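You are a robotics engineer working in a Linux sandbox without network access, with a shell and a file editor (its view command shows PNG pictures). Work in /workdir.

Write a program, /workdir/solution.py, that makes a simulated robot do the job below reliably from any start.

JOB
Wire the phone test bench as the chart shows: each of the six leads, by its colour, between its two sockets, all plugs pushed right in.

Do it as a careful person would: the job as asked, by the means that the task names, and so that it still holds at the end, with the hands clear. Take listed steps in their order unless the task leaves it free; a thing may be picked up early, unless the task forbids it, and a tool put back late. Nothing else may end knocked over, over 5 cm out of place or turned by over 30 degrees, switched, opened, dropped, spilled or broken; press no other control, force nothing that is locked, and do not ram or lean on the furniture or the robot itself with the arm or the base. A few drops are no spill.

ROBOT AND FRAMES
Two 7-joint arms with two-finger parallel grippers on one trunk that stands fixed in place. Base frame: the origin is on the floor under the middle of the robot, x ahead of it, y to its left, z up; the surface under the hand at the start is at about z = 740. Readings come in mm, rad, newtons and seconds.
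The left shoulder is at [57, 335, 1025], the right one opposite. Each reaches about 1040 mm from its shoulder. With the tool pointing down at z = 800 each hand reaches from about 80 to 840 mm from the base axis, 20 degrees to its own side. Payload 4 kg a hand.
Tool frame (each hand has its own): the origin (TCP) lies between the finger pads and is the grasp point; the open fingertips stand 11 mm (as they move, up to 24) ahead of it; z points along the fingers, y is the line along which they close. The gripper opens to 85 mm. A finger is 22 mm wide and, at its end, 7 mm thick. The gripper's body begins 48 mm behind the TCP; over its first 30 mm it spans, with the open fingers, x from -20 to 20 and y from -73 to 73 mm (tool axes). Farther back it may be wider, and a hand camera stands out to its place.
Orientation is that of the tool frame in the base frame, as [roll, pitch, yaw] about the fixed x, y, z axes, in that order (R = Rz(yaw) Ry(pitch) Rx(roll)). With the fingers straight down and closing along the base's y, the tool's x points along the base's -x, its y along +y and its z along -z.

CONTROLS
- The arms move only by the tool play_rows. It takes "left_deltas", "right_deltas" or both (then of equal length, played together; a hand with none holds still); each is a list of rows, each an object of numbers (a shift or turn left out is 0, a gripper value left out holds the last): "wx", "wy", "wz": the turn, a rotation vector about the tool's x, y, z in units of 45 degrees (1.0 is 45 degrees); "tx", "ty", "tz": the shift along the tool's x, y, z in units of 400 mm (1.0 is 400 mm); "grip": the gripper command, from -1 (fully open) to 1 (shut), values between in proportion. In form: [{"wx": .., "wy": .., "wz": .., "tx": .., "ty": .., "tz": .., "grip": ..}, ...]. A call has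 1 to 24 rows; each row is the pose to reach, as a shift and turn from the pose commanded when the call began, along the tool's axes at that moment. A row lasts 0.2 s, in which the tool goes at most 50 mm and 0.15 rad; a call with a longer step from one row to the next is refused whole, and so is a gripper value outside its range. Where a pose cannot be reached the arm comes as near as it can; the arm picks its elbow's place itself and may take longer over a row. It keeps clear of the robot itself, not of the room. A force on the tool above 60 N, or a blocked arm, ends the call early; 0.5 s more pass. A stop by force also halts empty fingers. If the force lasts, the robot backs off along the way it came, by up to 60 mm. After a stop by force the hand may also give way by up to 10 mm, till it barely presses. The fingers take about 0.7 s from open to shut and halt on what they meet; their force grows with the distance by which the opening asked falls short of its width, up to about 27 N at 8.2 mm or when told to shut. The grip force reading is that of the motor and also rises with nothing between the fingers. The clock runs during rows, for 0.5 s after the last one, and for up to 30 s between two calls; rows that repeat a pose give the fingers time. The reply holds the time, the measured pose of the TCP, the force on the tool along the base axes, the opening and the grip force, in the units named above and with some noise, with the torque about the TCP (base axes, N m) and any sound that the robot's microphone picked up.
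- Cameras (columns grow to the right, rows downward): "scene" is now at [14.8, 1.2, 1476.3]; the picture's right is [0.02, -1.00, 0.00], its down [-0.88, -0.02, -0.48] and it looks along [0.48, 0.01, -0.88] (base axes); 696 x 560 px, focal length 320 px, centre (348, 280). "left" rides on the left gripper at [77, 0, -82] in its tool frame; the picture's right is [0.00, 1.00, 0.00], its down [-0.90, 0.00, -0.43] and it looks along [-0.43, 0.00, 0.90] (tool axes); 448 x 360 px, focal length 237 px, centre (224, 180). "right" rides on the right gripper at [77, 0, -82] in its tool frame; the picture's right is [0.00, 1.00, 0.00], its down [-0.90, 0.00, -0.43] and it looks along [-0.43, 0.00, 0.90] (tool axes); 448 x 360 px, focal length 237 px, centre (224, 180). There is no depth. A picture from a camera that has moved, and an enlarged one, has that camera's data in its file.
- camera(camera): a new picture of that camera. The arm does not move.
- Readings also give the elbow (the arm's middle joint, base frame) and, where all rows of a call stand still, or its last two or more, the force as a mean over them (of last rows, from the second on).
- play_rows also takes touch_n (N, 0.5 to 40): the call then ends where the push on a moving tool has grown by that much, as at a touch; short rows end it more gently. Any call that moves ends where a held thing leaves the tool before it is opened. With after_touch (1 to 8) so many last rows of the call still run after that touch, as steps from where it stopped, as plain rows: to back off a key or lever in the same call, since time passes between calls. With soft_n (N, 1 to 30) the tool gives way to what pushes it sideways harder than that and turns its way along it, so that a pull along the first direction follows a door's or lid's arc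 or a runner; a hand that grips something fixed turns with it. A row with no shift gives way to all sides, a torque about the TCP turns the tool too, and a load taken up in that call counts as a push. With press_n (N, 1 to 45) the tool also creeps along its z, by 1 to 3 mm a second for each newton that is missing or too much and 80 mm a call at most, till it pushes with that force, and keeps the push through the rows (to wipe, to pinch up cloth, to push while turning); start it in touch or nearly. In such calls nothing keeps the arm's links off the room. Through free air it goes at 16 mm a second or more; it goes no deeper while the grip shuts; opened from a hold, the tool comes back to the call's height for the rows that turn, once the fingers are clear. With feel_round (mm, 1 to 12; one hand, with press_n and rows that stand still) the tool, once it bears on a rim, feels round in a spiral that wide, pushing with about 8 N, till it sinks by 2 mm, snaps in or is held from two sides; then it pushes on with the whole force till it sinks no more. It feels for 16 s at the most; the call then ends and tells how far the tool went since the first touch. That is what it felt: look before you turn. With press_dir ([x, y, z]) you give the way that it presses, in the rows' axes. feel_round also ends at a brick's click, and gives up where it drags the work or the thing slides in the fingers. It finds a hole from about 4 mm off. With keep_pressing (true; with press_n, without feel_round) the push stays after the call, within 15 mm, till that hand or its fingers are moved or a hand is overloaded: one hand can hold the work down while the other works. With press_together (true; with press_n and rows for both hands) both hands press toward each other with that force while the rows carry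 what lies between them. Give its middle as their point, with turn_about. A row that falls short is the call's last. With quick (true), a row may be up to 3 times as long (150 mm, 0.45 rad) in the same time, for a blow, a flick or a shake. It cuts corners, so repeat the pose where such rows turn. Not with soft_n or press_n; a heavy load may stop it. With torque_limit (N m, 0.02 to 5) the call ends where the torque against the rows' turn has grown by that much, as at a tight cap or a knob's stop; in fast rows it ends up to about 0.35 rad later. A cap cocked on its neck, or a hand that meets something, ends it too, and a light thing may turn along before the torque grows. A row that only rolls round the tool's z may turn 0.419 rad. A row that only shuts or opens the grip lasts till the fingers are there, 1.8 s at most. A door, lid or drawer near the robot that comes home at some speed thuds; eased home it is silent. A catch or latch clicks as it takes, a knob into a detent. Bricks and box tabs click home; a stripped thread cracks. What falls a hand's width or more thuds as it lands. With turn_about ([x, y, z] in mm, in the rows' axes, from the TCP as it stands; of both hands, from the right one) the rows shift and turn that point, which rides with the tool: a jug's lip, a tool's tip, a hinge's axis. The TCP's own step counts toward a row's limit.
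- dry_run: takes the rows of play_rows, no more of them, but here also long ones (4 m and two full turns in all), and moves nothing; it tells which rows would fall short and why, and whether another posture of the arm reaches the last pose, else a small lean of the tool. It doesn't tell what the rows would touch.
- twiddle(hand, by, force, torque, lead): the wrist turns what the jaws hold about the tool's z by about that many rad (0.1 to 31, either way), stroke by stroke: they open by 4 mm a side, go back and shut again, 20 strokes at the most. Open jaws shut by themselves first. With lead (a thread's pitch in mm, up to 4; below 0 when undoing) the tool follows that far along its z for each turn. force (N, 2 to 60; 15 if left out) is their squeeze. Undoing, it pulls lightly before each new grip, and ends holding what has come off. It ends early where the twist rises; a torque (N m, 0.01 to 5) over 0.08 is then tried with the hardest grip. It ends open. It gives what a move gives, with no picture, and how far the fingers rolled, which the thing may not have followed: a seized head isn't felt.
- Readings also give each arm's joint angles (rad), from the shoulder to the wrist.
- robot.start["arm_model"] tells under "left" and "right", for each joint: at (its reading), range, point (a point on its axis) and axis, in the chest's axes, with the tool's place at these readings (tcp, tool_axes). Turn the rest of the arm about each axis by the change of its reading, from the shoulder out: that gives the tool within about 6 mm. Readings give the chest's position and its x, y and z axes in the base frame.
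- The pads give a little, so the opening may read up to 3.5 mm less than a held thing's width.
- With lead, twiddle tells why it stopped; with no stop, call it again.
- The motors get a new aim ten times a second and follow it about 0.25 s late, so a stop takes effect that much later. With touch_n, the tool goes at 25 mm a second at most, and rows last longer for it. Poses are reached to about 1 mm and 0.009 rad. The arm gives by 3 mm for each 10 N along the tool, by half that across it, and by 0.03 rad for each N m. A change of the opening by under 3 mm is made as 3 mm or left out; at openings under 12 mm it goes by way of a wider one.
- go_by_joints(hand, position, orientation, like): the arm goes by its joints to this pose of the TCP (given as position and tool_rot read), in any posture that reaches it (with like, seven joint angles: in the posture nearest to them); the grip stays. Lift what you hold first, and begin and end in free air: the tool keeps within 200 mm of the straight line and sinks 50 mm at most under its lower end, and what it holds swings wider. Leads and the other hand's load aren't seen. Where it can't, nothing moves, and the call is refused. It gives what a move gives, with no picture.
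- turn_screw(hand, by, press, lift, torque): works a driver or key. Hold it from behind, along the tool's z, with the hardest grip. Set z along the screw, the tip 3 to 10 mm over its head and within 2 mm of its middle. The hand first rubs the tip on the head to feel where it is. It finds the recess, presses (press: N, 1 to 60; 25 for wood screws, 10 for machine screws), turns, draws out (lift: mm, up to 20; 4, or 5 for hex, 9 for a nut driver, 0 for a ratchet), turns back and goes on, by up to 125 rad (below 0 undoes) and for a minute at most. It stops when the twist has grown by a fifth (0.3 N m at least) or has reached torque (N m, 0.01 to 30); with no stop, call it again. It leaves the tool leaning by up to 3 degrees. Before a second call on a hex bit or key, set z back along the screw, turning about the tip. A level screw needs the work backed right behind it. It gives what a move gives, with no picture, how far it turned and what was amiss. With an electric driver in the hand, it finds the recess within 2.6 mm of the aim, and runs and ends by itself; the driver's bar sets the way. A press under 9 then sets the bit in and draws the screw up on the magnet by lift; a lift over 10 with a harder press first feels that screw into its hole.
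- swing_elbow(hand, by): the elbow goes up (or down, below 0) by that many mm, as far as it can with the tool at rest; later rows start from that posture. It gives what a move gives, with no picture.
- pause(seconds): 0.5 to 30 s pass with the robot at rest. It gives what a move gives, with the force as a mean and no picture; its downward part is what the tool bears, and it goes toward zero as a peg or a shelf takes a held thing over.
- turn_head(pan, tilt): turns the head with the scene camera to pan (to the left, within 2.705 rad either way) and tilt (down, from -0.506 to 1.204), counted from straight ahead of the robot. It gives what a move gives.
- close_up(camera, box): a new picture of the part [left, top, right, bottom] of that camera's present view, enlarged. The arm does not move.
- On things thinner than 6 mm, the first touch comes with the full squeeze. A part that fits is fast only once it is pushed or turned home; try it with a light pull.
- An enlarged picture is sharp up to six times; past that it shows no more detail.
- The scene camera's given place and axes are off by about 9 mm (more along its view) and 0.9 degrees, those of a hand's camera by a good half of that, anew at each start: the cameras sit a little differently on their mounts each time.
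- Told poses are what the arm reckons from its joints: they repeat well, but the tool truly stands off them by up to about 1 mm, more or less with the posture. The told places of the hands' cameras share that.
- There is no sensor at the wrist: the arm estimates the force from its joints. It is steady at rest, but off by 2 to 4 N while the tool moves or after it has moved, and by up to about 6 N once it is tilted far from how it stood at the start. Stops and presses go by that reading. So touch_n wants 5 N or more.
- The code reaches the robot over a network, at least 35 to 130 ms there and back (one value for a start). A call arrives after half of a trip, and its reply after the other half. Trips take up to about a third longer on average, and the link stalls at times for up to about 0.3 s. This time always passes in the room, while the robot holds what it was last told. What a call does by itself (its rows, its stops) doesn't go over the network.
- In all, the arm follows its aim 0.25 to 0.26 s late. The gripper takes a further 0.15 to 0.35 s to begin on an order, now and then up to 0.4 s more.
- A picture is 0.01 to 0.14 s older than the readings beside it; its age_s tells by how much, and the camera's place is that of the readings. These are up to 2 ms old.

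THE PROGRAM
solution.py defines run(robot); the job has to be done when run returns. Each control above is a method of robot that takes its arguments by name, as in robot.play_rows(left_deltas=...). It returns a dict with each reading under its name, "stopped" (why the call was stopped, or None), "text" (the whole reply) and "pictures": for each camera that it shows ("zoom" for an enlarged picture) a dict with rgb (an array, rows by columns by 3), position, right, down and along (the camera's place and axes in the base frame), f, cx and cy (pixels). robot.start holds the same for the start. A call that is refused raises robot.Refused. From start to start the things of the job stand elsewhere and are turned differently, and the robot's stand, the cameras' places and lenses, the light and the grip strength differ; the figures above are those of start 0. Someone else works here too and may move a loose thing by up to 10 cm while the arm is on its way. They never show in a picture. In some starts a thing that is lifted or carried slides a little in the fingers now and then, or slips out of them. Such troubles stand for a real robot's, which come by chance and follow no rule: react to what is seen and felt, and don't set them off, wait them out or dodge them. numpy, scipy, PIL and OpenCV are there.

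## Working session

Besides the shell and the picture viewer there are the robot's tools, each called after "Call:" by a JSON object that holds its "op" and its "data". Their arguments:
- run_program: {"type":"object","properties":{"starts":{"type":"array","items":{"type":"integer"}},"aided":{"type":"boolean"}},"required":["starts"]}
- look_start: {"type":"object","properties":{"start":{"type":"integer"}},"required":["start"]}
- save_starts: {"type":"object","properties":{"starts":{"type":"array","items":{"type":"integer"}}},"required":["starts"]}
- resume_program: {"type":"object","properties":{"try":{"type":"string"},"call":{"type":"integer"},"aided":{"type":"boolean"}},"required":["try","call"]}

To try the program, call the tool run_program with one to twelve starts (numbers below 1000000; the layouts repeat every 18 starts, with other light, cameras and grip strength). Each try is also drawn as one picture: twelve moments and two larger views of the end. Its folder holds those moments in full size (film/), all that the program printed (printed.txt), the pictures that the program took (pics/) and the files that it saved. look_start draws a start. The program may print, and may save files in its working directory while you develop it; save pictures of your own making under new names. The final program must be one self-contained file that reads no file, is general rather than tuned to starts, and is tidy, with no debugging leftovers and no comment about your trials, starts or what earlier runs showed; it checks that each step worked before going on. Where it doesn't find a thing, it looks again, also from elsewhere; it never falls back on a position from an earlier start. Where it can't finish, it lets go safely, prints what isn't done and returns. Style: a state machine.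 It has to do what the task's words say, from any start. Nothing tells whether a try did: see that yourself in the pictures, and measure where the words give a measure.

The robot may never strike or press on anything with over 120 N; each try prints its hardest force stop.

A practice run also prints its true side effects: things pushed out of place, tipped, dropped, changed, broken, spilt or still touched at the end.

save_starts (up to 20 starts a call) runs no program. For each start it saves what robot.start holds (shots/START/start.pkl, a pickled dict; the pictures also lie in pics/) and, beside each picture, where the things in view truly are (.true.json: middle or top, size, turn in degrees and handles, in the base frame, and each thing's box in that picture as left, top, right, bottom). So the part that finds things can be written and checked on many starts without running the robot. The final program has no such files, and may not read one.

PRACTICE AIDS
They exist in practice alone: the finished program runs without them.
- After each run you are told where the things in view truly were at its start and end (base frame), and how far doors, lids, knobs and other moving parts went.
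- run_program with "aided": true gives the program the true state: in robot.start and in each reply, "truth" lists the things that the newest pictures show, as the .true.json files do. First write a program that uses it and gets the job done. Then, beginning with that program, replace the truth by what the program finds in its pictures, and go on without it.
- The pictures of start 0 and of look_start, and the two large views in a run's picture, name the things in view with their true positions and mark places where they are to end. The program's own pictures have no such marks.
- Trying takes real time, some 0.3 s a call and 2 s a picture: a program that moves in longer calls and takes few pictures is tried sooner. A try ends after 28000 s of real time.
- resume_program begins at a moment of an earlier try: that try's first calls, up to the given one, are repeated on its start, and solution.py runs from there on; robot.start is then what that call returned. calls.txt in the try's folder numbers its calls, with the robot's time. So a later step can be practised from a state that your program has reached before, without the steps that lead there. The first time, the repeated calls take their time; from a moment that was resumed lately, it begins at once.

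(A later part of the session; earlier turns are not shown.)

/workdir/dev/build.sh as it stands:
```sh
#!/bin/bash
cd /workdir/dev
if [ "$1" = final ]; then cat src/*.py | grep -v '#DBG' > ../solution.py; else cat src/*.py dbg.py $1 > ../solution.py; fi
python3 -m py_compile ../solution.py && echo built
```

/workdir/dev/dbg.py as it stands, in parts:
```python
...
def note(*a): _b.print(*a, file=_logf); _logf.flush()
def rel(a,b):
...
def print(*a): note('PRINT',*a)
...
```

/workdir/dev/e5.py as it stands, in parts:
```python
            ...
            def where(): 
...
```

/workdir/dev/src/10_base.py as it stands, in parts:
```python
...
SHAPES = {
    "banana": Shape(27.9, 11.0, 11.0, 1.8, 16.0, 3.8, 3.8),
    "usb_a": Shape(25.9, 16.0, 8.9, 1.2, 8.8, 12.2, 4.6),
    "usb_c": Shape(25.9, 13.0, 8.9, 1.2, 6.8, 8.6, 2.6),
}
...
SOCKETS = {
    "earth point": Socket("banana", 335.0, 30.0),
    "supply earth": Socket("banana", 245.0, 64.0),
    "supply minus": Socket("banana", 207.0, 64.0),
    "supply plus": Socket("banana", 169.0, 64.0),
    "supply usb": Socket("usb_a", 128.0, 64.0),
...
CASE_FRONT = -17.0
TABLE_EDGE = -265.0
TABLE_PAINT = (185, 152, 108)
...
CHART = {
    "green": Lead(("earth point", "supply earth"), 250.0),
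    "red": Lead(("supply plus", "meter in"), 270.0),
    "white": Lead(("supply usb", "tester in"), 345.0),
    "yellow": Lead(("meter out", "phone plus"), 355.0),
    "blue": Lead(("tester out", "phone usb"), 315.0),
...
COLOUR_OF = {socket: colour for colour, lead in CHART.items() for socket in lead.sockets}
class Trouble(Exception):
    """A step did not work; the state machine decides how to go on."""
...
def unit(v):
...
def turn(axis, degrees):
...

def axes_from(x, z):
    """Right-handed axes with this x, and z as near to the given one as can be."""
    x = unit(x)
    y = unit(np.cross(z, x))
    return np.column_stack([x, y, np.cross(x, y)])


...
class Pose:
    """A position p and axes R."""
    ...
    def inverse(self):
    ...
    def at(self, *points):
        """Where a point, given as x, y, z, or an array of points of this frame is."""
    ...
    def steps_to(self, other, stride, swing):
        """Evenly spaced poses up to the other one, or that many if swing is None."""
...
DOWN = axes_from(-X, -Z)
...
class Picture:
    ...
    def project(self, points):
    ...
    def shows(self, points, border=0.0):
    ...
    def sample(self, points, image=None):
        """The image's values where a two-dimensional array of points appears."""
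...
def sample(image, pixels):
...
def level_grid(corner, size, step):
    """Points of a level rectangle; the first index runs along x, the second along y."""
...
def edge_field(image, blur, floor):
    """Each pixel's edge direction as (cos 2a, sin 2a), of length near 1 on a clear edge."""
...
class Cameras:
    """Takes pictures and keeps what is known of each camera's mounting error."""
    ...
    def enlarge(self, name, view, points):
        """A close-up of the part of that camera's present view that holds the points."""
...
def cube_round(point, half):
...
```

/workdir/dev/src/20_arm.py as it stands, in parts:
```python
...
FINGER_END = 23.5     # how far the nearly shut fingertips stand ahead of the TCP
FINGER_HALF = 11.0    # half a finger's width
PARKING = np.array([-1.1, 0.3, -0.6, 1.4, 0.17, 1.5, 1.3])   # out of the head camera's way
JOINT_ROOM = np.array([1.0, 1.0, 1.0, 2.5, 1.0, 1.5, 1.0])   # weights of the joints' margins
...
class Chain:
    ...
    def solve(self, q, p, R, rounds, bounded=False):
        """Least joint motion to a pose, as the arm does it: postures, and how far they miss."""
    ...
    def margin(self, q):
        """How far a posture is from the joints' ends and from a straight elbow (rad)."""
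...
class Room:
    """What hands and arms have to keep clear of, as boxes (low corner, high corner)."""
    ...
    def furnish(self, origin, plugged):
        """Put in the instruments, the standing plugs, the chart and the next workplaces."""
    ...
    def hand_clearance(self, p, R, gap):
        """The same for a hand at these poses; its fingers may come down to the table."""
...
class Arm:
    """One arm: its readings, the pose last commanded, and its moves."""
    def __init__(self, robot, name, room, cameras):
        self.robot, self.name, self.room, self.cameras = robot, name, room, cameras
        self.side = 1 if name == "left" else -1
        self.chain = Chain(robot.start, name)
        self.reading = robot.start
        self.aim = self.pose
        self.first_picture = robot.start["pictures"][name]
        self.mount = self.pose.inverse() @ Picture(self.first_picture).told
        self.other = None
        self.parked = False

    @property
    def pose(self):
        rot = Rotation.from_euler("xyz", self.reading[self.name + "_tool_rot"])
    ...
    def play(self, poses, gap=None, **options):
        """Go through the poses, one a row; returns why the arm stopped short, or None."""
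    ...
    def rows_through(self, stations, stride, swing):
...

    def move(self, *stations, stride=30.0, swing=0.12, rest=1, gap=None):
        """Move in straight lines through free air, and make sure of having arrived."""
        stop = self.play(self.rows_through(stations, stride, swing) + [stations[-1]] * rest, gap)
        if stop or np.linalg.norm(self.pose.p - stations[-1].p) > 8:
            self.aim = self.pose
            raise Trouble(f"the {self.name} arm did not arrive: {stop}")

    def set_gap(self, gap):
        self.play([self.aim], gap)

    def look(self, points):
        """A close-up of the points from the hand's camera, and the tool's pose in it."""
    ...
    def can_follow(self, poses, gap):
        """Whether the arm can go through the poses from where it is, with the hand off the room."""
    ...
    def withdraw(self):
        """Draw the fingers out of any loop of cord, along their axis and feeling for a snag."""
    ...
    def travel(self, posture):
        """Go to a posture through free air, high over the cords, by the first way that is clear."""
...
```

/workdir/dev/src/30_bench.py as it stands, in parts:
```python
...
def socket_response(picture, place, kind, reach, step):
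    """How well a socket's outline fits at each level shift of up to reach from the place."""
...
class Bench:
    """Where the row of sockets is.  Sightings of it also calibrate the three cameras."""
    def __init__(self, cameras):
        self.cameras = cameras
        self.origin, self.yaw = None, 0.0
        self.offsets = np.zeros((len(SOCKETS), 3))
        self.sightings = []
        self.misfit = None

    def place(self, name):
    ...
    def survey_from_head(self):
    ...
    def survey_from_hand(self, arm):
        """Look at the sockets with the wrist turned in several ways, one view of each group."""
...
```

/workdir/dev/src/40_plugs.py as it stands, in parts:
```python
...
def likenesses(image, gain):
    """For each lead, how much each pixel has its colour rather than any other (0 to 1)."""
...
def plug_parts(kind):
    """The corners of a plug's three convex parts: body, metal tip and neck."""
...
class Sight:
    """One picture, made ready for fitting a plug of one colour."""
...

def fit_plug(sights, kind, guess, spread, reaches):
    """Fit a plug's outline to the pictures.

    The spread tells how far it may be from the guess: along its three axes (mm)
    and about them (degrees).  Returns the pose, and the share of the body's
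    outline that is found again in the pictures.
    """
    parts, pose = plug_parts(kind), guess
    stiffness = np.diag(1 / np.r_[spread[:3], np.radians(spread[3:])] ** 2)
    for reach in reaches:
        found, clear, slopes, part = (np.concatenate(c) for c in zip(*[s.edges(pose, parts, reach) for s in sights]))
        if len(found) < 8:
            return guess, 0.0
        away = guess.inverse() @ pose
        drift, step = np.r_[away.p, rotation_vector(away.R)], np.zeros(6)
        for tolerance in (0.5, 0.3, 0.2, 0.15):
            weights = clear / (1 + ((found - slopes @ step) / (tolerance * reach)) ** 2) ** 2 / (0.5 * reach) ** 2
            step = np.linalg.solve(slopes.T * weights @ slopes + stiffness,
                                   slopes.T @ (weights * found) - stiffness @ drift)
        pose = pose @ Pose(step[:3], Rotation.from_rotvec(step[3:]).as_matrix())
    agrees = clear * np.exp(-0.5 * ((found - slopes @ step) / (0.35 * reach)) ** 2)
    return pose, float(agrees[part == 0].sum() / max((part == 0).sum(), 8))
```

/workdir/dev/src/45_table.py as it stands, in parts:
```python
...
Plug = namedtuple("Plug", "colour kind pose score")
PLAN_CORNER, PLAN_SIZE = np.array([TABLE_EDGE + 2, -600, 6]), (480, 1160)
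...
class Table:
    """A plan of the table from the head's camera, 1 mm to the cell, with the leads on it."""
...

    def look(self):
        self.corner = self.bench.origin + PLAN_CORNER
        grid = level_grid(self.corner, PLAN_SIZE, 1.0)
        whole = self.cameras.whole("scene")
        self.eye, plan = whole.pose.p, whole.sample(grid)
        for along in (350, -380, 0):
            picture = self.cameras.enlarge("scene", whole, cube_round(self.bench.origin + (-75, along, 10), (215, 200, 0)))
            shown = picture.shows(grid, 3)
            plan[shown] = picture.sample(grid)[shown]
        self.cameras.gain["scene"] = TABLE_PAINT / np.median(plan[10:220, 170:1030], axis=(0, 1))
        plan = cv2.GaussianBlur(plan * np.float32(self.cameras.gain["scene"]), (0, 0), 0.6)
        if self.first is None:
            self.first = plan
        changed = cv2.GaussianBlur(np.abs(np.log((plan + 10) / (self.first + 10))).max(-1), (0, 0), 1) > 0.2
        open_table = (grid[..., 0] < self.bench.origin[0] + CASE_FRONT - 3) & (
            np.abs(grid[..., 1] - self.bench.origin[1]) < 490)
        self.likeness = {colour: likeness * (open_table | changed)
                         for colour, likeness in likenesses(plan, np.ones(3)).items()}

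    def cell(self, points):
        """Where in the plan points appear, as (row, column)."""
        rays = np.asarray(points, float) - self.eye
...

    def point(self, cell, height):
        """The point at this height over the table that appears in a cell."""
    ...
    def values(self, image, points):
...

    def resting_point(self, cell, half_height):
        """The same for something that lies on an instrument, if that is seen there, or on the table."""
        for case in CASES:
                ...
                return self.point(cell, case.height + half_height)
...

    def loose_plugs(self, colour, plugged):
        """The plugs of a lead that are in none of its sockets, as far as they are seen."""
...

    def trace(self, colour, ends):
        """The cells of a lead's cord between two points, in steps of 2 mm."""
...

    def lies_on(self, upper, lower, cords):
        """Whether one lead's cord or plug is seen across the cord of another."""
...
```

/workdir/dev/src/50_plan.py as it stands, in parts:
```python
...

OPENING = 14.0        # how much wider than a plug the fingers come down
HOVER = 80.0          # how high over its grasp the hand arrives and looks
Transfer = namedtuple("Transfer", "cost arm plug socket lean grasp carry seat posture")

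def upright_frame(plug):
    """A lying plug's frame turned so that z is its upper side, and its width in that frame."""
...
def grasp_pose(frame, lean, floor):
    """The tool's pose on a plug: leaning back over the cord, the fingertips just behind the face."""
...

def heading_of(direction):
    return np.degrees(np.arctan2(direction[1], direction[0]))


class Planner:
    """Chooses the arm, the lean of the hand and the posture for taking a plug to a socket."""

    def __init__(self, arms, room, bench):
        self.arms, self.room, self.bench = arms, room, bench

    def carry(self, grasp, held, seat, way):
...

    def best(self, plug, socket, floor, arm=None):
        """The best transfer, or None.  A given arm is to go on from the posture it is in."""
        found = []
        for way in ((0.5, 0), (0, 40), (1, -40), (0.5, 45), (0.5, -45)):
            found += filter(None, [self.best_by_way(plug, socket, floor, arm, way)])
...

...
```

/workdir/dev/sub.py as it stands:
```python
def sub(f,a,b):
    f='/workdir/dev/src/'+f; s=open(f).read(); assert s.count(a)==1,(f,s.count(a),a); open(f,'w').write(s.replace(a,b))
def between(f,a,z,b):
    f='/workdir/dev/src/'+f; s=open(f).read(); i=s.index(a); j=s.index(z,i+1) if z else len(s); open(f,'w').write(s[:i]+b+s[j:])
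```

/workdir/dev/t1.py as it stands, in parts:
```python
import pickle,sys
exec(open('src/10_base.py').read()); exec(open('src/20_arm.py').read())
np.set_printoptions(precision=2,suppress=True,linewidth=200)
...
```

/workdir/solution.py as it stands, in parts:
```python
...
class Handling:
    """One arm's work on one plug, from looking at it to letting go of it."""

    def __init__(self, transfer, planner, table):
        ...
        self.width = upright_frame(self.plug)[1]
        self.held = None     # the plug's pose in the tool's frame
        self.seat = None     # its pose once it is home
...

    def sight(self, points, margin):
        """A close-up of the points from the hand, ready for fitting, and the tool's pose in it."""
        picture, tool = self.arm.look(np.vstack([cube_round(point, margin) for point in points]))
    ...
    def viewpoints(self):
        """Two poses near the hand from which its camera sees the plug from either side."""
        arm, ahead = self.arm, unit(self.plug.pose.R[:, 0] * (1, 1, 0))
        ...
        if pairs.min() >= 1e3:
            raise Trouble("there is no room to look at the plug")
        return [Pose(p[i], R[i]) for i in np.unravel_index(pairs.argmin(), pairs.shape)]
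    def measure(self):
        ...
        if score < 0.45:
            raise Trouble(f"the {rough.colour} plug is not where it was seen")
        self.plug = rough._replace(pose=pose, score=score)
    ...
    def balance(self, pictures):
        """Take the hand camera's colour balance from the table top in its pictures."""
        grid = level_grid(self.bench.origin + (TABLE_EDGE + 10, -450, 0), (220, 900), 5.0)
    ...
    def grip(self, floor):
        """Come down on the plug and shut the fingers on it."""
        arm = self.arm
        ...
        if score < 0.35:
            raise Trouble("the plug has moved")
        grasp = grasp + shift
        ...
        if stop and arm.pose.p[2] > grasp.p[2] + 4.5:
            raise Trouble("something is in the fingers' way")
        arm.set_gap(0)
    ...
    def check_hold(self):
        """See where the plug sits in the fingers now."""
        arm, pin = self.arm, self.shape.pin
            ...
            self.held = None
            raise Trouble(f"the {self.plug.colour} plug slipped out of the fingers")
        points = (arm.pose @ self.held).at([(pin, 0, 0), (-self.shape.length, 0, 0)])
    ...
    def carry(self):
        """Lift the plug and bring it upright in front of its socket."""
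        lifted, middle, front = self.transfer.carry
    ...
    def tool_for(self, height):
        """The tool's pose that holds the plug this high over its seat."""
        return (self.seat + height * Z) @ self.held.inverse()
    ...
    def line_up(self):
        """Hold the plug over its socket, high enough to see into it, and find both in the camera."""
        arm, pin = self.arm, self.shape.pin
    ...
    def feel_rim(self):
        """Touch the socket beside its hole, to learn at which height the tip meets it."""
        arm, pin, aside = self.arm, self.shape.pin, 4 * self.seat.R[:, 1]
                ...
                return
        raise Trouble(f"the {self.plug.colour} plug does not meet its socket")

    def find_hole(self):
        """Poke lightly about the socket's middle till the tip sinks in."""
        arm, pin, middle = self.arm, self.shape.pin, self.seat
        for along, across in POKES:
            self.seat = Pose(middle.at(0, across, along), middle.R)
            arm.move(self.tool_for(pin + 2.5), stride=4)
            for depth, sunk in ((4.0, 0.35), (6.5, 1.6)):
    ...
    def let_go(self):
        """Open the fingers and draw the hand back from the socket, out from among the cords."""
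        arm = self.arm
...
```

```bash
cd /workdir/dev; cp -r src /tmp/src_014; python3 - <<'E'
from sub import *
# ---- arm
sub('20_arm.py','''        self.other = None
        self.parked = False
''','''        self.other = None
        self.parked = False
        self.snapped = False   # whether a plug has been heard to snap home
''')
sub('20_arm.py','''            self.parked = False
            self.aim = self.pose if self.reading["stopped"] else part[-1]
''','''            self.parked = False
            self.snapped |= "snap" in str(self.reading.get("heard"))
            self.aim = self.pose if self.reading["stopped"] else part[-1]
''')
between('20_arm.py','    def move(self','    def set_gap','''    def move(self, *stations, stride=30.0, swing=0.12, rest=1, gap=None, **options):
        """Move in straight lines through free air, and make sure of having arrived."""
        stop = self.play(self.rows_through(stations, stride, swing) + [stations[-1]] * rest, gap, **options)
        if stop or np.linalg.norm(self.pose.p - stations[-1].p) > 8:
            self.aim = self.pose
            raise Trouble(f"the {self.name} arm did not arrive: {stop or 'out of reach'}")

    def press(self, pose):
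        """Aim at a pose just past a contact; the arm's own give makes the force."""
        self.play(self.rows_through([pose], 1.5, 0.03) + [pose] * 2)

''')
# ---- plugs
sub('40_plugs.py','def fit_plug(sights, kind, guess, spread, reaches):','def fit_plug(sights, kind, guess, spread, reaches, roll=0.0):')
sub('40_plugs.py','''    and about them (degrees).  Returns the pose, and the share of the body's
    outline that is found again in the pictures.
    """
    parts, pose = plug_parts(kind), guess
''','''    and about them (degrees).  The plug is rolled by some degrees within its frame.
    Returns the pose, and the share of the body's outline that is found again in
    the pictures.
    """
    parts, pose = [part @ turn(X, roll).T for part in plug_parts(kind)], guess
''')
# ---- table
between('45_table.py','    def look(self):','    def cell(self','''    def look(self, camera="scene"):
        """Make a new plan.  A hand's camera gives only the open table that it sees past its fingers."""
        self.corner = self.bench.origin + PLAN_CORNER
        grid = level_grid(self.corner, PLAN_SIZE, 1.0)
        whole = self.cameras.whole(camera)
        self.eye, plan = whole.pose.p, whole.sample(grid)
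        for along in (350, -380, 0):
            picture = self.cameras.enlarge(camera, whole, cube_round(self.bench.origin + (-75, along, 10), (215, 200, 0)))
            shown = picture.shows(grid, 3)
            plan[shown] = picture.sample(grid)[shown]
        x, y, _ = np.moveaxis(grid - self.bench.origin, -1, 0)
        seen = (x < CASE_FRONT - 3) & (np.abs(y) < 490) & whole.shows(grid)
        if camera != "scene":
            seen &= whole.project(grid)[..., 1] < 0.58 * whole.size[1]
        self.cameras.gain[camera] = TABLE_PAINT / np.median(plan[seen], axis=0)
        plan = cv2.GaussianBlur(plan * np.float32(self.cameras.gain[camera]), (0, 0), 0.6)
        if self.first is None:
            self.first = plan
        if camera == "scene":
            seen |= cv2.GaussianBlur(np.abs(np.log((plan + 10) / (self.first + 10))).max(-1), (0, 0), 1) > 0.2
        self.likeness = {colour: likeness * seen for colour, likeness in likenesses(plan, np.ones(3)).items()}

''')
sub('45_table.py','''    def resting_point(self''','''    def clutter(self, colour, frame, xs, half_width):
        """How many square mm of other leads lie in a strip along a frame's x."""
        zone = frame.at([(x, y, 0) for x in range(*xs) for y in np.arange(-half_width, half_width)])
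        return sum(np.maximum(2 * self.values(likeness, zone) - 1, 0).sum()
                   for other, likeness in self.likeness.items() if other != colour)

    def floor_beside(self, plug):
        """How low the fingertips may come beside a plug without catching another lead's cord."""
        half_width = (SHAPES[plug.kind].width + OPENING) / 2 + 9
        crowded = self.clutter(plug.colour, plug.pose - 3 * Z, (-27, -9), half_width) > 8
        return self.bench.origin[2] + (4.4 if crowded else 0.8)

    def resting_point(self''')
sub('45_table.py','''    def trace(self''','''    def cord_pieces(self, colour):
        """Frames, with x along the cord, at which a lead lies straight on the open table."""
        likeness = self.likeness[colour][:int(CASE_FRONT - TABLE_EDGE) - 15].astype(np.float32)
        ridge = cv2.GaussianBlur(likeness, (0, 0), 1.5)
        field = cv2.GaussianBlur(edge_field(255 * likeness[..., None], 1.5, 0.1), (0, 0), 5)
        found = (ridge > 0.5) & (ridge == ndimage.maximum_filter(ridge, 7)) & (np.linalg.norm(field, axis=-1) > 0.45)
        return [Pose(self.point(cell, 2.0), turn(Z, -heading_of(field[tuple(cell)]) / 2)) for cell in np.argwhere(found)]

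    def trace(self''')
sub('50_plan.py','''OPENING = 14.0        # how much wider than a plug the fingers come down
''','')
sub('20_arm.py','''PARKING =''','''OPENING = 14.0        # how much wider than a plug the fingers come down
PARKING =''')
sub('50_plan.py','''def heading_of(direction):
    return np.degrees(np.arctan2(direction[1], direction[0]))


''','')
sub('10_base.py','''def axes_from(''','''def heading_of(direction):
    return np.degrees(np.arctan2(direction[1], direction[0]))


def axes_from(''')
sub('50_plan.py','''Transfer = namedtuple''','''CORD_START = (-45.0, 0.0, 0.0)   # where a cord begins to bend, in its plug's frame
Transfer = namedtuple''')
sub('50_plan.py','''    def __init__(self, arms, room, bench):
        self.arms, self.room, self.bench = arms, room, bench
''','''    def __init__(self, arms, room, bench, table):
        self.arms, self.room, self.bench, self.table = arms, room, bench, table
''')
sub('50_plan.py','''    def best(self, plug, socket, floor, arm=None):
        """The best transfer, or None.  A given arm is to go on from the posture it is in."""
        found = []
''','''    def best(self, plug, socket, arm=None):
        """The best transfer, or None.  A given arm is to go on from the posture it is in."""
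        found, floor = [], self.table.floor_beside(plug)
''')
open('src/50_plan.py','a').write('''
    def stays_handy(self, free, cord_starts):
        """Whether a lead's free plug can still be taken once its other end has gone this way."""
        frame, length = upright_frame(free)[0], CHART[free.colour].length
        for start in cord_starts:
            away = (frame.p - start) * (1, 1, 0)
            reach = np.sqrt(max(length ** 2 - (start[2] - frame.p[2]) ** 2, 0))
            if np.linalg.norm(away) > reach:
                frame = Pose(frame.p - away + reach * unit(away), axes_from(away, Z))
        grasps = [grasp_pose(Pose(frame.p, turn(Z, slew) @ frame.R), 40, self.bench.origin[2]) for slew in (-8, 8)]
        room = self.room.hand_clearance(np.array([g.p for g in grasps]), np.array([g.R for g in grasps]), 27.0)
        note('  free', frame.p - self.bench.origin, round(heading_of(frame.R[:, 0])), room)  #DBG
        return room.min() > 6

    def laying_spots(self, socket, side):
        """Where best to lay the free plug of a lead that goes into this socket; rather to one side."""
        colour, spots = COLOUR_OF[socket], []
        other = next(name for name in CHART[colour].sockets if name != socket)
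        length, foot = CHART[colour].length, self.bench.origin + (0, SOCKETS[socket].y, 5)
        for share, heading in product((0.85, 0.7, 0.55), range(100, 261, 8)):
            frame = Pose(foot + share * length * turn(Z, heading)[:, 0], turn(Z, heading))
            x, y, _ = frame.p - self.bench.origin
            if TABLE_EDGE + 45 < x < -110 and abs(y) < 440:
                cost = (abs(x + 170) / 40 + 10 * (0.85 - share) + (side * frame.R[1, 0] < 0)
                        + 2 * max(0.6 - abs(frame.R[1, 0]), 0) + self.table.clutter(colour, frame, (-45, 15), 25) / 150)
                spots.append((cost, Plug(colour, SOCKETS[other].kind, frame, 1.0)))
        for _, plug in sorted(spots, key=lambda spot: spot[0])[:12]:
            if self.best(plug, other):
                yield plug.pose.p

    def pinches(self, colour, plugs):
        """Upright poses of a hand in which it can pinch a lead's cord, the best first."""
        found = []
        for piece, flip in product(self.table.cord_pieces(colour), (0, 180)):
            pose = Pose(np.r_[piece.p[:2], self.bench.origin[2] + FINGER_END + 0.8], turn(Z, flip) @ piece.R @ DOWN)
            room = self.room.hand_clearance(pose.p, pose.R, 4 + OPENING)
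            from_plug = min((np.linalg.norm(plug.pose.p - piece.p) for plug in plugs), default=70)
            if room > 2 and from_plug > 45:
                found.append((max(12 - room, 0) / 3 + abs(from_plug - 70) / 40
                              + self.table.clutter(colour, piece, (-12, 12), 17) / 20, pose))
        return [pose for _, pose in sorted(found, key=lambda pinch: pinch[0])]
''')
E
cat > src/55_hand.py <<'E'


# -------------------------------------------------------------- handling one plug

SNAG = 14.0   # a carried lead that pulls this hard (N) has caught on something

# Where to feel for a hole: along the camera's view, which is less sure, and across it.
POKES = ([(along, 0.0) for along in (0, -1.5, 1.5, -3.0, 3.0)]
         + list(product((-0.8, 0.8, -2.3, 2.3), (0.9, -0.9))) + [(-4.5, 0.0), (4.5, 0.0)])
# How far past the rim the hand aims in a poke, and how deep the tip then sinks into a hole.
POKE_TESTS = {"banana": ((4.0, 0.35), (6.5, 2.5)),
              "usb_a": ((4.0, 0.35), (7.5, 1.6)),
              "usb_c": ((6.5, 0.7), (10.0, 2.0))}


class Handling:
    """One arm's work on one plug, from looking at it to letting go of it."""

    def __init__(self, transfer, planner):
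        self.transfer, self.planner = transfer, planner
        self.table, self.bench = planner.table, planner.bench
        self.arm, self.plug, self.socket = transfer.arm, transfer.plug, transfer.socket
        self.shape = SHAPES[self.plug.kind]
        self.width = upright_frame(self.plug)[1]
        self.measured = False
        self.held = None       # the plug's pose in the tool's frame
        self.roll = 0.0        # how far it is rolled within that pose (degrees)
        self.seat = None       # its pose once it is home
        self.unloaded = None   # the force reading just before it meets the socket
        self.way_back = []     # the stations by which it was brought from the table
        self.let_go_at = self.retreat = None

    # ---- looking

    def sight(self, points, margin):
        """A close-up of the points from the hand, ready for fitting, and the tool's pose in it."""
        picture, tool = self.arm.look(np.vstack([cube_round(point, margin) for point in points]))
        return Sight(picture, self.plug.colour, self.arm.cameras.gain[self.arm.name]), tool

    def viewpoints(self):
        """Two poses near the hand from which its camera sees the plug from either side."""
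        arm, ahead = self.arm, unit(self.plug.pose.R[:, 0] * (1, 1, 0))
        left = np.cross(Z, ahead)
        past_fingers = np.tan(np.radians(self.transfer.lean - 32))
        shifts = np.array([side * left - share * (38 + (HOVER + rise) * past_fingers) * ahead + rise * Z
                           for share in (1, 0.5) for rise in (0, 40) for side in range(-100, 101, 20)])
        p, R = arm.aim.p + shifts, np.broadcast_to(arm.aim.R, (len(shifts), 3, 3))
        q, miss = arm.chain.solve(np.tile(arm.joints, (len(p), 1)), p, R, 6)
        free = (miss < 0.01) & (arm.chain.margin(q) > 0.03) & (arm.room.hand_clearance(p, R, 30.0) > 8)
        costs = np.where(free, 0, 1e3) + shifts[:, 2] / 2 + np.abs(shifts @ left) / 4
        costs[len(costs) // 2:] += 50
        costs += np.maximum(p[:, 0] - self.bench.origin[0] + 60, 0) / 2
        base = np.abs((shifts @ left)[:, None] - shifts @ left)
        pairs = costs[:, None] + costs + 2 * np.abs(base - 120)
        if pairs.min() >= 1e3:
            raise Trouble("there is no room to look at the plug")
        return [Pose(p[i], R[i]) for i in np.unravel_index(pairs.argmin(), pairs.shape)]

    def measure(self):
        """From over the plug, find its exact pose from two sides."""
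        arm, rough = self.arm, self.plug
        hover, middle, pictures = arm.aim, rough.pose.at(-12, 0, 0), []
        for view in self.viewpoints():
            arm.move(view, gap=self.width + OPENING, rest=2)
            pictures.append(arm.look(cube_round(middle + 5 * Z, (32, 32, 8)))[0])
        arm.move(hover)
        self.balance(pictures)
        sights = [Sight(picture, rough.colour, arm.cameras.gain[arm.name]) for picture in pictures]
        rise = (self.table.eye - middle) / (self.table.eye - middle)[2]
        body, fits = plug_parts(rough.kind)[0], []
        for height, pitch in ((0, 0), (5, 15), (12, 5), (14, 35), (26, 20), (40, 45)):
            for roll in (0, 45) if rough.kind == "banana" else (0, 45, -45, 90):
                guess = Pose(middle + height * rise, rough.pose.R @ turn(Y, pitch) @ turn(X, roll))
                pose, score = fit_plug(sights, rough.kind, guess @ Pose((12, 0, 0), np.eye(3)),
                                       (8, 8, 8, 15, 15, 15), (7, 5, 3.5, 2.5, 1.5, 1))
                under_table = self.bench.origin[2] - pose.at(body)[:, 2].min()
                fits.append((score - 0.1 * max(under_table - 1, 0) - 0.04 * bool(roll), pose))
            if height and max(score for score, _ in fits) > 0.8:
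                break
        pose, score = fit_plug(sights, rough.kind, max(fits, key=lambda fit: fit[0])[1], (3, 3, 3, 8, 8, 8),
                               (1.2, 0.8, 0.6, 0.6))
        level = Pose(np.r_[pose.p[:2], rough.pose.p[2]], axes_from(pose.R[:, 0] * (1, 1, 0), pose.R[:, 2]))
        flat, flat_score = fit_plug(sights, rough.kind, level, (3, 3, 1, 8, 0.2, 8), (2, 1.2, 0.8, 0.6, 0.6))
        note('  fine', pose.p - self.bench.origin, pose.R[2], round(score, 2), 'moved', pose.p - rough.pose.p, 'flat', flat.p[2] - self.bench.origin[2], round(flat_score, 2))  #DBG
        if flat_score > score - 0.04:
            pose, score = flat, flat_score
        if score < 0.42:
            raise Trouble(f"the {rough.colour} plug is not where it was seen")
        self.plug, self.measured = rough._replace(pose=pose, score=score), True
        self.width = upright_frame(self.plug)[1]

    def balance(self, pictures):
        """Take the hand camera's colour balance from the table top in its pictures."""
        grid = level_grid(self.bench.origin + (TABLE_EDGE + 10, -450, 0), (220, 900), 5.0)
        colours = np.concatenate([picture.sample(grid)[picture.shows(grid)] for picture in pictures])
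        colours = colours[colours[:, 0] > 1.2 * colours[:, 2] + 10]
        if len(colours) > 30:
            self.arm.cameras.gain[self.arm.name] = TABLE_PAINT / np.median(colours, axis=0)

    # ---- taking and carrying

    def grip(self, transfer):
        """Come down on the plug and shut the fingers on it."""
        arm, grasp = self.arm, transfer.grasp
        self.transfer, self.seat = transfer, transfer.seat
        arm.move(grasp + Z * HOVER, grasp + Z * 16, stride=20, gap=self.width + OPENING, rest=2)
        sight = self.sight([self.plug.pose.at(-12, 0, 0)], 24)[0]
        level = upright_frame(self.plug)[0]
        roll = heading_of((level.R.T @ self.plug.pose.R)[1:, 1])
        pose, score = fit_plug([sight], self.plug.kind, level, (3, 3, 0.5, 3, 1, 4), (3, 2, 1, 0.6), roll)
        shift = (pose.at(-12, 0, 0) - level.at(-12, 0, 0)) * (1, 1, 0)
        if score < 0.35:
            raise Trouble("the plug has moved")
        grasp = grasp + shift
        stop = arm.play(arm.rows_through([grasp + Z * 8, grasp], 3, 0.05) + [grasp], touch_n=7)
        if stop and arm.pose.p[2] > grasp.p[2] + 4.5:
            raise Trouble("something is in the fingers' way")
        self.shut()
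        pose = arm.pose.inverse() @ pose
        self.held = Pose(pose.p * (1, 0, 1), axes_from(pose.R[:, 0] * (1, 0, 1), X))
        self.roll = 90 * (self.width != self.shape.width) + 45 * (self.plug.kind == "banana" and arm.gap > 12)
        self.way_back = [grasp + 2 * Z]
        note('  grip', transfer.lean, round(transfer.cost, 1), arm.gap, shift, round(score, 2), stop, self.held.p)  #DBG

    def shut(self):
        self.arm.set_gap(0)
        if not -2.0 < self.arm.gap - self.width < (2.8 if self.plug.kind == "banana" else 1.4):
            raise Trouble(f"the fingers stand {self.arm.gap} mm apart on a plug of {self.width} mm")

    @property
    def holding(self):
        return bool(self.way_back) and self.let_go_at is None and self.arm.gap > self.width - 3

    def check_hold(self):
        """See where the plug sits in the fingers now."""
        arm, pin = self.arm, self.shape.pin
        if not self.holding:
            raise Trouble(f"the {self.plug.colour} plug slipped out of the fingers")
        sight, tool = self.sight((arm.pose @ self.held).at([(pin + 4, 0, 0), (-self.shape.length, 0, 0)]), 9)
        fits = [fit_plug([sight], self.plug.kind, tool @ self.held @ Pose(slide * X, np.eye(3)),
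                         (2, 1, 0.3, 1, 0.5, 0.5), (3, 2, 1, 0.6, 0.6), self.roll) for slide in (0, 4, -4, 8)]
        pose, score = fits[np.argmax([score + 0.05 * (i == 0) for i, (_, score) in enumerate(fits)])]
        note('  hold', rel(self.held, tool.inverse() @ pose), round(score, 2), arm.gap, arm.force, [(round(float(rel(self.held, tool.inverse() @ p)[0]), 1), round(s, 2)) for p, s in fits])  #DBG
        tip = (tool.inverse() @ pose).at(pin, 0, 0)
        self.held = Pose(tip - pin * self.held.R[:, 0], self.held.R)

    def carry(self):
        """Lift the plug and bring it upright in front of its socket."""
        lifted, middle, front = self.transfer.carry
        self.arm.move(lifted, stride=12, rest=2, touch_n=SNAG)
        self.way_back.append(lifted)
        self.check_hold()
        for station in (middle, front):
            self.arm.move(station, stride=12, swing=0.08, rest=0, touch_n=SNAG)
            self.way_back.append(station)

    def cord_starts(self):
        """The way that the held end of the cord takes from the table to the socket."""
        path = [self.transfer.grasp]
        for station in self.transfer.carry + [self.tool_for(self.shape.pin + 14)]:
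            path += path[-1].steps_to(station, 6, None)
        return [(pose @ self.held).at(CORD_START) for pose in path]

    def lay_out(self, spots):
        """Lift the lead till it hangs, and lower it so that its free plug lies down on one of the spots."""
        arm, front = self.arm, self.transfer.carry[-1]
        for spot, lean, yaw in ((spot, *turns) for spot in spots for turns in product((0, 20, 40), (0, 35, -35))):
            axes = turn(Z, yaw) @ front.R @ turn(Y, -lean)
            top = Pose(spot + (CHART[self.plug.colour].length + 45) * Z - axes @ self.held.at(CORD_START), axes)
            if arm.can_follow(front.steps_to(top, 10, None), self.width):
                note('  lay', spot - self.bench.origin, lean, yaw, len(arm.robot.log))  #DBG
                arm.move(top, stride=12, rest=10, touch_n=SNAG)
                arm.move(front, stride=10, rest=0)
                return
        print(f"there is no room to lay out the {self.plug.colour} lead")

    def put_back(self):
        """Return the plug to the table by the way it came."""
        while self.way_back and self.holding:
            station = self.way_back.pop()
            self.arm.move(station, stride=8, swing=0.08, rest=0, **({} if self.way_back else {"touch_n": 7}))

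    # ---- plugging in

    def tool_for(self, height):
        """The tool's pose that holds the plug this high over its seat."""
        return (self.seat + height * Z) @ self.held.inverse()

    @property
    def height(self):
        return (self.arm.pose @ self.held).p[2] - self.seat.p[2]

    def line_up(self):
        """Hold the plug over its socket, high enough to see into it, and find both in the camera."""
        arm, pin = self.arm, self.shape.pin
        camera_height = (self.tool_for(0) @ arm.mount).p[2] - self.seat.p[2]
        arm.move(self.tool_for(max(pin + 14, 48 - camera_height)), stride=8, rest=2, touch_n=SNAG)
        self.way_back[4:] = [arm.aim]
        self.unloaded, arm.snapped = arm.force, False
        self.check_hold()
        picture = arm.look(cube_round(self.seat.p, 20))[0]
        reach, step = 7, 0.2
        response = socket_response(picture, self.seat.p, self.plug.kind, reach, step)
        seen = self.seat.p + np.r_[np.array(np.unravel_index(response.argmax(), response.shape)) * step - reach, 0]
        ray, towards = seen - picture.pose.p, self.seat.R[:, 2]
        seen = seen + ray * ((self.seat.p - seen) @ towards) / (ray @ towards)
        note('  socket', (seen - self.seat.p) @ self.seat.R, round(response.max(), 2))  #DBG
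        if response.max() > 0.45:
            self.seat = Pose(seen, self.seat.R)

    def feel_rim(self):
        """Touch the socket beside its hole, to learn at which height the tip meets it."""
        arm, pin, aside = self.arm, self.shape.pin, 4 * self.seat.R[:, 1]
        arm.move(self.tool_for(pin + 8) + aside, stride=6, rest=0)
        for depth in (-2, 3, 5, 7, 9):
            arm.press(self.tool_for(pin - depth) + aside)
            if self.height > pin - depth + 1.6:
                note('  rim', round(self.height - pin, 2), arm.force)  #DBG
                self.held = self.held @ Pose((self.height - pin) * X, np.eye(3))
                arm.move(self.tool_for(pin + 2.5) + aside, stride=3, rest=0)
                return
        raise Trouble(f"the {self.plug.colour} plug does not meet its socket")

    def find_hole(self):
        """Poke lightly about the socket's middle till the tip sinks in.

        A tip that is found well off its expected place belongs to a plug that
        sits askew in the fingers; the hand then turns to set it upright.
        """
        arm, pin = self.arm, self.shape.pin
        middle = self.seat
        for along, across in POKES:
            self.seat = Pose(middle.at(0, across, along - 0.04 * pin), middle.R)
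            arm.move(self.tool_for(pin + 2.5), stride=4)
            for depth, sunk in POKE_TESTS[self.plug.kind]:
                arm.press(self.tool_for(pin - depth))
                note('  poke', along, across, depth, (middle.inverse() @ arm.pose @ self.held).at(pin, 0, 0), arm.force)  #DBG
                if pin - self.height < sunk:
                    break
                self.seat = Pose(np.r_[(arm.pose @ self.held).p[:2], middle.p[2]], middle.R)
            else:
                off = (self.seat.p - middle.p) @ middle.R[:, 2]
                self.tilt(np.degrees((off - np.clip(off, -1.3, 1.3)) / (pin + 14)))
                return
            arm.move(self.tool_for(pin + 2.5), stride=3, rest=0)
        raise Trouble(f"the {self.plug.colour} plug does not enter {self.socket}")

    def tilt(self, degrees):
        """Turn the hand about the plug's tip, under a light push."""
        if abs(degrees) > 1 and not self.arm.snapped:
            height, tip = self.height, Pose(self.shape.pin * X, np.eye(3))
            self.held = self.held @ tip @ Pose(np.zeros(3), turn(Y, degrees)) @ tip.inverse()
            self.arm.press(self.tool_for(height - 3))
            note('  tilt', round(degrees, 1), round(height, 1), round(self.height, 1), self.arm.force - self.unloaded)  #DBG

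    def push(self):
        """Push straight down, giving way sideways, till the plug snaps home or will go no further."""
        arm, give = self.arm, np.zeros(3)
        for height in np.arange(min(self.height - 4, 1), -26, -1.5):
            arm.play(arm.rows_through([self.tool_for(height) + give], 2, 0.1) + [self.tool_for(height) + give])
            force = arm.force - self.unloaded
            note('  push', round(height, 1), (self.seat.inverse() @ arm.pose @ self.held).p, force, arm.snapped)  #DBG
            if force[2] > (14 if arm.snapped else 18 if self.height > 7 else 36) or self.height < -2.5:
                break
            give += 0.2 * (force - np.clip(force, -2.5, 2.5)) * (1, 1, 0)
        arm.move(self.tool_for(self.height), stride=3)

    def push_home(self):
        """Push till the snap is heard; a plug that jams is rocked to either side."""
        for degrees in (0, -5, 10):
            self.tilt(degrees)
            self.push()
            self.check_hold()
            if self.arm.snapped:
                return
        raise Trouble(f"the {self.plug.colour} plug does not snap into {self.socket}")

    def gap_under(self, sight):
        """How far the plug is seen to stand out of its socket, and how well it is seen."""
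        fits = [fit_plug([sight], self.plug.kind, self.seat + gap * Z, (2, 1, 0.1, 1, 0.5, 1), (2, 1, 0.6, 0.6), self.roll)
                for gap in (0, 3, 6)]
        pose, score = fits[np.argmax([score + 0.05 * (i == 0) for i, (_, score) in enumerate(fits)])]
        note('  seated', rel(self.seat, pose)[:2], round(score, 2), [(round(float(p.p[2] - self.seat.p[2]), 1), round(s, 2)) for p, s in fits])  #DBG
        return pose.p[2] - self.seat.p[2], score

    def way_out(self):
        """The stations by which the open fingers leave the standing plug."""
        return [self.let_go_at - 25 * unit(self.let_go_at.R[:, 2] * (1, 1, 0)) + 5 * Z, self.transfer.carry[-1]]

    def let_go(self):
        """Open the fingers and draw the hand back from the socket, out from among the cords."""
        arm = self.arm
        self.let_go_at = arm.aim
        arm.set_gap(self.width + 12)
        arm.move(*self.way_out(), stride=8, rest=0, touch_n=9)
        arm.withdraw()
        self.retreat = arm.joints

    # ---- taking a standing plug again

    def regrip(self):
        """Go back to the plug by the way the hand left it, and shut the fingers on it."""
        arm = self.arm
        arm.travel(self.retreat)
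        arm.set_gap(self.width + 12)
        arm.move(*self.way_out()[::-1], self.let_go_at, stride=8, rest=2, touch_n=9)
        self.unloaded, arm.snapped = arm.force, False
        arm.set_gap(0)
        self.let_go_at = None
        note('  regrip', arm.gap)  #DBG

    def pull_out(self):
        self.arm.move(self.way_back[-1], stride=2.5, rest=2)
        self.check_hold()
        self.arm.move(self.transfer.carry[-1], stride=8, rest=0, touch_n=SNAG)
E
cat > src/60_job.py <<'E'


# ---------------------------------------------------------------------- the job

# Leads that lie close to the instruments come first, while no plugs stand in the hand's way.
RANKS = {"red": 0.0, "yellow": 0.2, "white": 0.4, "blue": 0.6, "green": 0.8, "black": 3.0}
PATIENCE = 12   # how many setbacks a lead is given
HEAD_POSES = ((0.0, 0.95), (0.15, 0.8), (-0.15, 1.1))


class Job:
    """The state machine: each state does its step and returns the next state."""

    def __init__(self, robot):
        self.robot, self.room, self.cameras = robot, Room(), Cameras(robot)
        self.arms = [Arm(robot, name, self.room, self.cameras) for name in ("left", "right")]
        self.arms[0].other, self.arms[1].other = self.arms[1], self.arms[0]
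        self.bench = self.table = self.planner = None
        self.plugged = {}            # socket: the Handling that put its plug in
        self.felt_home = set()       # sockets whose plugs were doubted, and pushed again
        self.plugs, self.cords = {}, {}
        self.colour = self.handling = None
        self.setbacks = Counter()
        self.awkward = []            # where plugs lay that gave trouble

    def run(self, state):
        while state:
            try:
                state = state()
            except (Trouble, self.robot.Refused) as trouble:
                print(trouble)
                note('TROUBLE', trouble, len(self.robot.log))  #DBG
                self.setbacks[self.colour] += 1
                state = self.recover if self.setbacks[self.colour] < PATIENCE + 3 else None
        self.finish()

    def sockets_of(self, colour, plugged):
        return [name for name in CHART[colour].sockets if (name in self.plugged) == plugged]

    def park(self):
        for arm in self.arms:
            arm.park()

    # ---- finding things and deciding

    def survey(self):
        """Find the bench, and calibrate the three cameras on its sockets."""
        self.park()
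        pan, tilt = HEAD_POSES[self.setbacks[None] % len(HEAD_POSES)]
        self.robot.turn_head(pan=pan, tilt=tilt)
        self.bench = Bench(self.cameras)
        self.bench.survey_from_head()
        self.room.furnish(self.bench.origin, self.plugged)
        for arm in self.arms:
            self.bench.survey_from_hand(arm)
            arm.park()
        note('bench', self.bench.origin, self.bench.misfit)  #DBG
        self.table = Table(self.cameras, self.bench)
        self.planner = Planner(self.arms, self.room, self.bench, self.table)
        return self.inspect

    def inspect(self):
        """See how the leads lie now, and choose the next one: a begun one, or else one that lies on top."""
        self.park()
        self.handling = None
        self.room.furnish(self.bench.origin, self.plugged)
        waiting = [colour for colour in CHART if self.sockets_of(colour, False) and self.setbacks[colour] < PATIENCE]
        if not waiting:
            return self.verify
        self.table.look()
        self.plugs = {colour: self.table.loose_plugs(colour, self.plugged) for colour in waiting}
        note('plugs', {c: [(p.pose.p - self.bench.origin).round().tolist() + [round(heading_of(p.pose.R[:, 0])), round(p.score, 2)] for p in P] for c, P in self.plugs.items() if self.sockets_of(c, True)})  #DBG
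        cords = {colour: self.table.trace(colour, [plug.pose.at(-2, 0, 0) for plug in plugs])
                 for colour, plugs in self.plugs.items() if len(plugs) == 2}

        def rank(colour):
            covered = sum(self.table.lies_on(other, colour, cords) for other in cords if colour in set(cords) - {other})
            return RANKS[colour] + 4 * covered + 1.5 * self.setbacks[colour] - 14 * len(self.sockets_of(colour, True))

        self.colour = min(waiting, key=rank)
        return self.choose if self.plugs[self.colour] else self.search

    def search(self):
        """Look for the lead's plugs with the hands' cameras."""
        for arm in self.arms:
            axes = turn(Y, -10) @ DOWN @ arm.mount.R
            for yaw in (0, 30, -30):
                camera = Pose(self.bench.origin + (-130, 220 * arm.side, 440), turn(Z, yaw) @ axes)
                if arm.reach(camera @ arm.mount.inverse()):
                    self.table.look(arm.name)
                    self.plugs[self.colour] = self.table.loose_plugs(self.colour, self.plugged)
                    note('  search', arm.name, yaw, len(self.plugs[self.colour]), len(self.robot.log))  #DBG
                    arm.park()
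                    break
            if self.plugs[self.colour]:
                return self.choose
        self.table.look()
        return self.choose

    def choose(self):
        """Choose a plug and its socket.  Where no plug can be taken, the lead has to be moved."""
        plugs, sockets = self.plugs[self.colour], self.sockets_of(self.colour, False)
        best, least = None, np.inf
        for plug, socket in product(plugs, sockets):
            troubles = sum(np.linalg.norm(plug.pose.p - place) < 25 for place in self.awkward)
            transfer = self.planner.best(plug, socket) if troubles < 2 and plug.kind == SOCKETS[socket].kind else None
            if transfer:
                crossed = any((other.pose.p[1] - plug.pose.p[1]) * (SOCKETS[name].y - SOCKETS[socket].y) < 0
                              for other in plugs for name in sockets)
                cost = transfer.cost + 3 * crossed + 2 * troubles
                if cost < least:
                    best, least = transfer, cost
        if best is None:
            self.setbacks[self.colour] += 1
            self.awkward.clear()
            return self.tug if len(sockets) == 2 else self.unplug
        note('==', best.plug.colour, best.socket, best.arm.name, best.lean, round(best.cost, 1), best.plug.pose.p - self.bench.origin, round(heading_of(best.plug.pose.R[:, 0])), 'floor', round(self.table.floor_beside(best.plug) - self.bench.origin[2], 1), 'call', len(self.robot.log), self.robot.clock)  #DBG
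        self.handling = Handling(best, self.planner)
        return self.pick

    # ---- one plug

    def pick(self):
        """Measure the plug from close by and grip it, from another posture if that is needed."""
        handling = self.handling
        handling.arm.travel(handling.transfer.posture)
        handling.measure()
        transfer = self.planner.best(handling.plug, handling.socket, handling.arm)
        if transfer is None:
            handling.arm.park()
            transfer = self.planner.best(handling.plug, handling.socket)
            note('  replanned', transfer and (transfer.arm.name, transfer.lean, transfer.cost))  #DBG
            if transfer is None:
                self.awkward.append(handling.plug.pose.p)
                raise Trouble(f"the {self.colour} plug lies awkwardly")
            handling = self.handling = Handling(transfer, self.planner)
            handling.arm.travel(transfer.posture)
        handling.grip(transfer)
        return self.carry

    def carry(self):
        """Bring the plug to its socket.  A first plug must leave the other one where it can be taken."""
        handling = self.handling
        free = sorted(self.plugs[self.colour], key=lambda plug: np.linalg.norm(plug.pose.p - handling.plug.pose.p))[1:]
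        handy = self.sockets_of(self.colour, True) or (free and self.planner.stays_handy(free[0], handling.cord_starts()))
        handling.carry()
        return self.insert if handy else self.lay_out

    def lay_out(self):
        socket = self.handling.socket
        side = sum(plug.pose.p[1] - self.bench.place(socket)[1] for plug in self.plugs[self.colour])
        self.handling.lay_out(self.planner.laying_spots(socket, side))
        return self.insert

    def insert(self):
        self.handling.line_up()
        self.handling.feel_rim()
        self.handling.find_hole()
        self.handling.push_home()
        self.felt_home.clear()
        self.awkward.clear()
        return self.release

    def release(self):
        self.plugged[self.handling.socket] = self.handling
        self.handling.let_go()
        return self.inspect

    # ---- putting things right

    def tug(self):
        """Pinch the cord of a lead whose plugs cannot be taken, and draw it to the open table."""
        for pose in self.planner.pinches(self.colour, self.plugs[self.colour])[:16]:
            arm = self.arms[int(pose.p[1] < 0)]
            behind = pose.p[0] - self.bench.origin[0]
            goal = pose + X * (-170 - behind if behind > -120 else 60)
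            stations = [pose, pose + 30 * Z, goal + 30 * Z, goal + 3 * Z]
            if arm.reach(pose + 150 * Z) and arm.can_follow([pose + 80 * Z] + stations, 4 + OPENING):
                note('== tug', self.colour, arm.name, pose.p - self.bench.origin, round(heading_of(pose.R[:, 0])), 'call', len(self.robot.log), self.robot.clock)  #DBG
                arm.move(pose + 15 * Z, stride=15, gap=4 + OPENING, rest=2)
                arm.play(arm.rows_through([pose], 3, 0.1) + [pose], touch_n=7)
                arm.set_gap(0)
                note('  pinched', arm.gap)  #DBG
                if arm.gap < 0.8:
                    raise Trouble(f"the fingers missed the {self.colour} cord")
                arm.move(*stations[1:], stride=8, touch_n=SNAG)
                arm.set_gap(4 + OPENING)
                arm.withdraw()
                return self.inspect
            arm.other.park()
        raise Trouble(f"the {self.colour} lead cannot be taken anywhere")

    def take_again(self, socket):
        self.colour, self.handling = COLOUR_OF[socket], self.plugged[socket]
        self.handling.regrip()
        del self.plugged[socket]
        self.room.furnish(self.bench.origin, self.plugged)
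        self.handling.check_hold()

    def unplug(self):
        """Take a lead's first plug out again, in order to lay the other one where it can be taken."""
        note('== unplug', self.colour, 'call', len(self.robot.log), self.robot.clock)  #DBG
        self.take_again(self.sockets_of(self.colour, True)[0])
        self.handling.pull_out()
        return self.lay_out

    def verify(self):
        """Look at every plug once more.  One that does not look home is gripped and pushed again."""
        whole = self.cameras.whole("scene")
        for socket, handling in list(self.plugged.items()):
            if socket not in self.felt_home:
                picture = self.cameras.enlarge("scene", whole, cube_round(handling.seat.p + 15 * Z, 30))
                gap, score = handling.gap_under(Sight(picture, COLOUR_OF[socket], self.cameras.gain["scene"]))
                continue  #DBG
                if gap > 2.5 or score < 0.3:
                    self.felt_home.add(socket)
                    self.take_again(socket)
                    handling.push()
                    if handling.height > 2 and not handling.arm.snapped:
                        handling.push_home()
                    return self.release
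        return None

    def recover(self):
        """Put down what is held, open the fingers and get the hands out from among the cords."""
        handling = self.handling
        if handling and handling.let_go_at is None:
            self.awkward.append(handling.plug.pose.p)
            handling.put_back()
        self.handling = None
        for arm in self.arms:
            if not arm.parked:
                arm.set_gap(max(arm.gap, 14) + 10 if arm.gap < 20 else arm.gap)
                arm.withdraw()
        return self.inspect if self.planner else self.survey

    def finish(self):
        """Leave the hands open and clear, and say what is not done."""
        for arm in self.arms:
            try:
                if not arm.parked:
                    arm.set_gap(30)
                    arm.withdraw()
                    arm.park()
            except (Trouble, self.robot.Refused) as trouble:
                print(trouble)
        undone = [f"{COLOUR_OF[name]} lead in {name}" for name in SOCKETS if name not in self.plugged]
        print("Not done: " + "; ".join(undone) if undone else "All twelve plugs are in.")


def run(robot):
    job = Job(robot)
    job.run(job.survey)
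E
python3 - <<'E'
from sub import *
sub('30_bench.py','''        self.cameras = cameras
        self.origin, self.yaw = None, 0.0''','''        self.cameras = cameras
        cameras.error = {name: np.zeros(6) for name in cameras.error}
        self.origin, self.yaw = None, 0.0''')
E
cat t6.py | head -20; ./build.sh
```

```text
exec(open('replay.py').read())
data=pickle.load(open('survey.pkl','rb'))
class Fake:
    def __init__(s,d): s.d=d; s.i=0
    def camera(s,camera): s.i=0; return {'pictures':{'scene':s.d['pics'][0]}}
    def close_up(s,camera,box): s.i+=1; return {'pictures':{'zoom':s.d['pics'][[1,3,2][s.i-1]]}}
for s in range(18):
    d=data[s]; cams=Cameras(Fake(d)); cams.error=d['error']; b=Bench(cams); b.origin=d['origin']
    t0=time.time(); T=Table(cams,b); T.look(); t1=time.time(); out=''; cords={}
    for c in CHART:
        P=T.loose_plugs(c,[])
        out+=f' {c}:'
        for p in P:
            tr=[t for t in d['truth'] if t['name']==c+' plug']
            out+=f' {p.score:.2f}'
            if tr:
                t=min(tr,key=lambda t:np.linalg.norm(t['centre']-p.pose.p)); a=np.array([-np.sin(np.radians(t['yaw'])),np.cos(np.radians(t['yaw'])),0])
                e=p.pose.p-t['centre']-a*(10.5 if p.kind=='banana' else 13.5); ang=np.degrees(np.arccos(np.clip(a@p.pose.R[:,0],-1,1)))
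                if np.linalg.norm(e)>4 or ang>7 or t['size'][0]!=SHAPES[p.kind].width: out+=f'!{e.round()}{ang:.0f}{p.kind}'
        cords[c]=T.trace(c,[p.pose.at(-2,0,0) for p in P])
built
```

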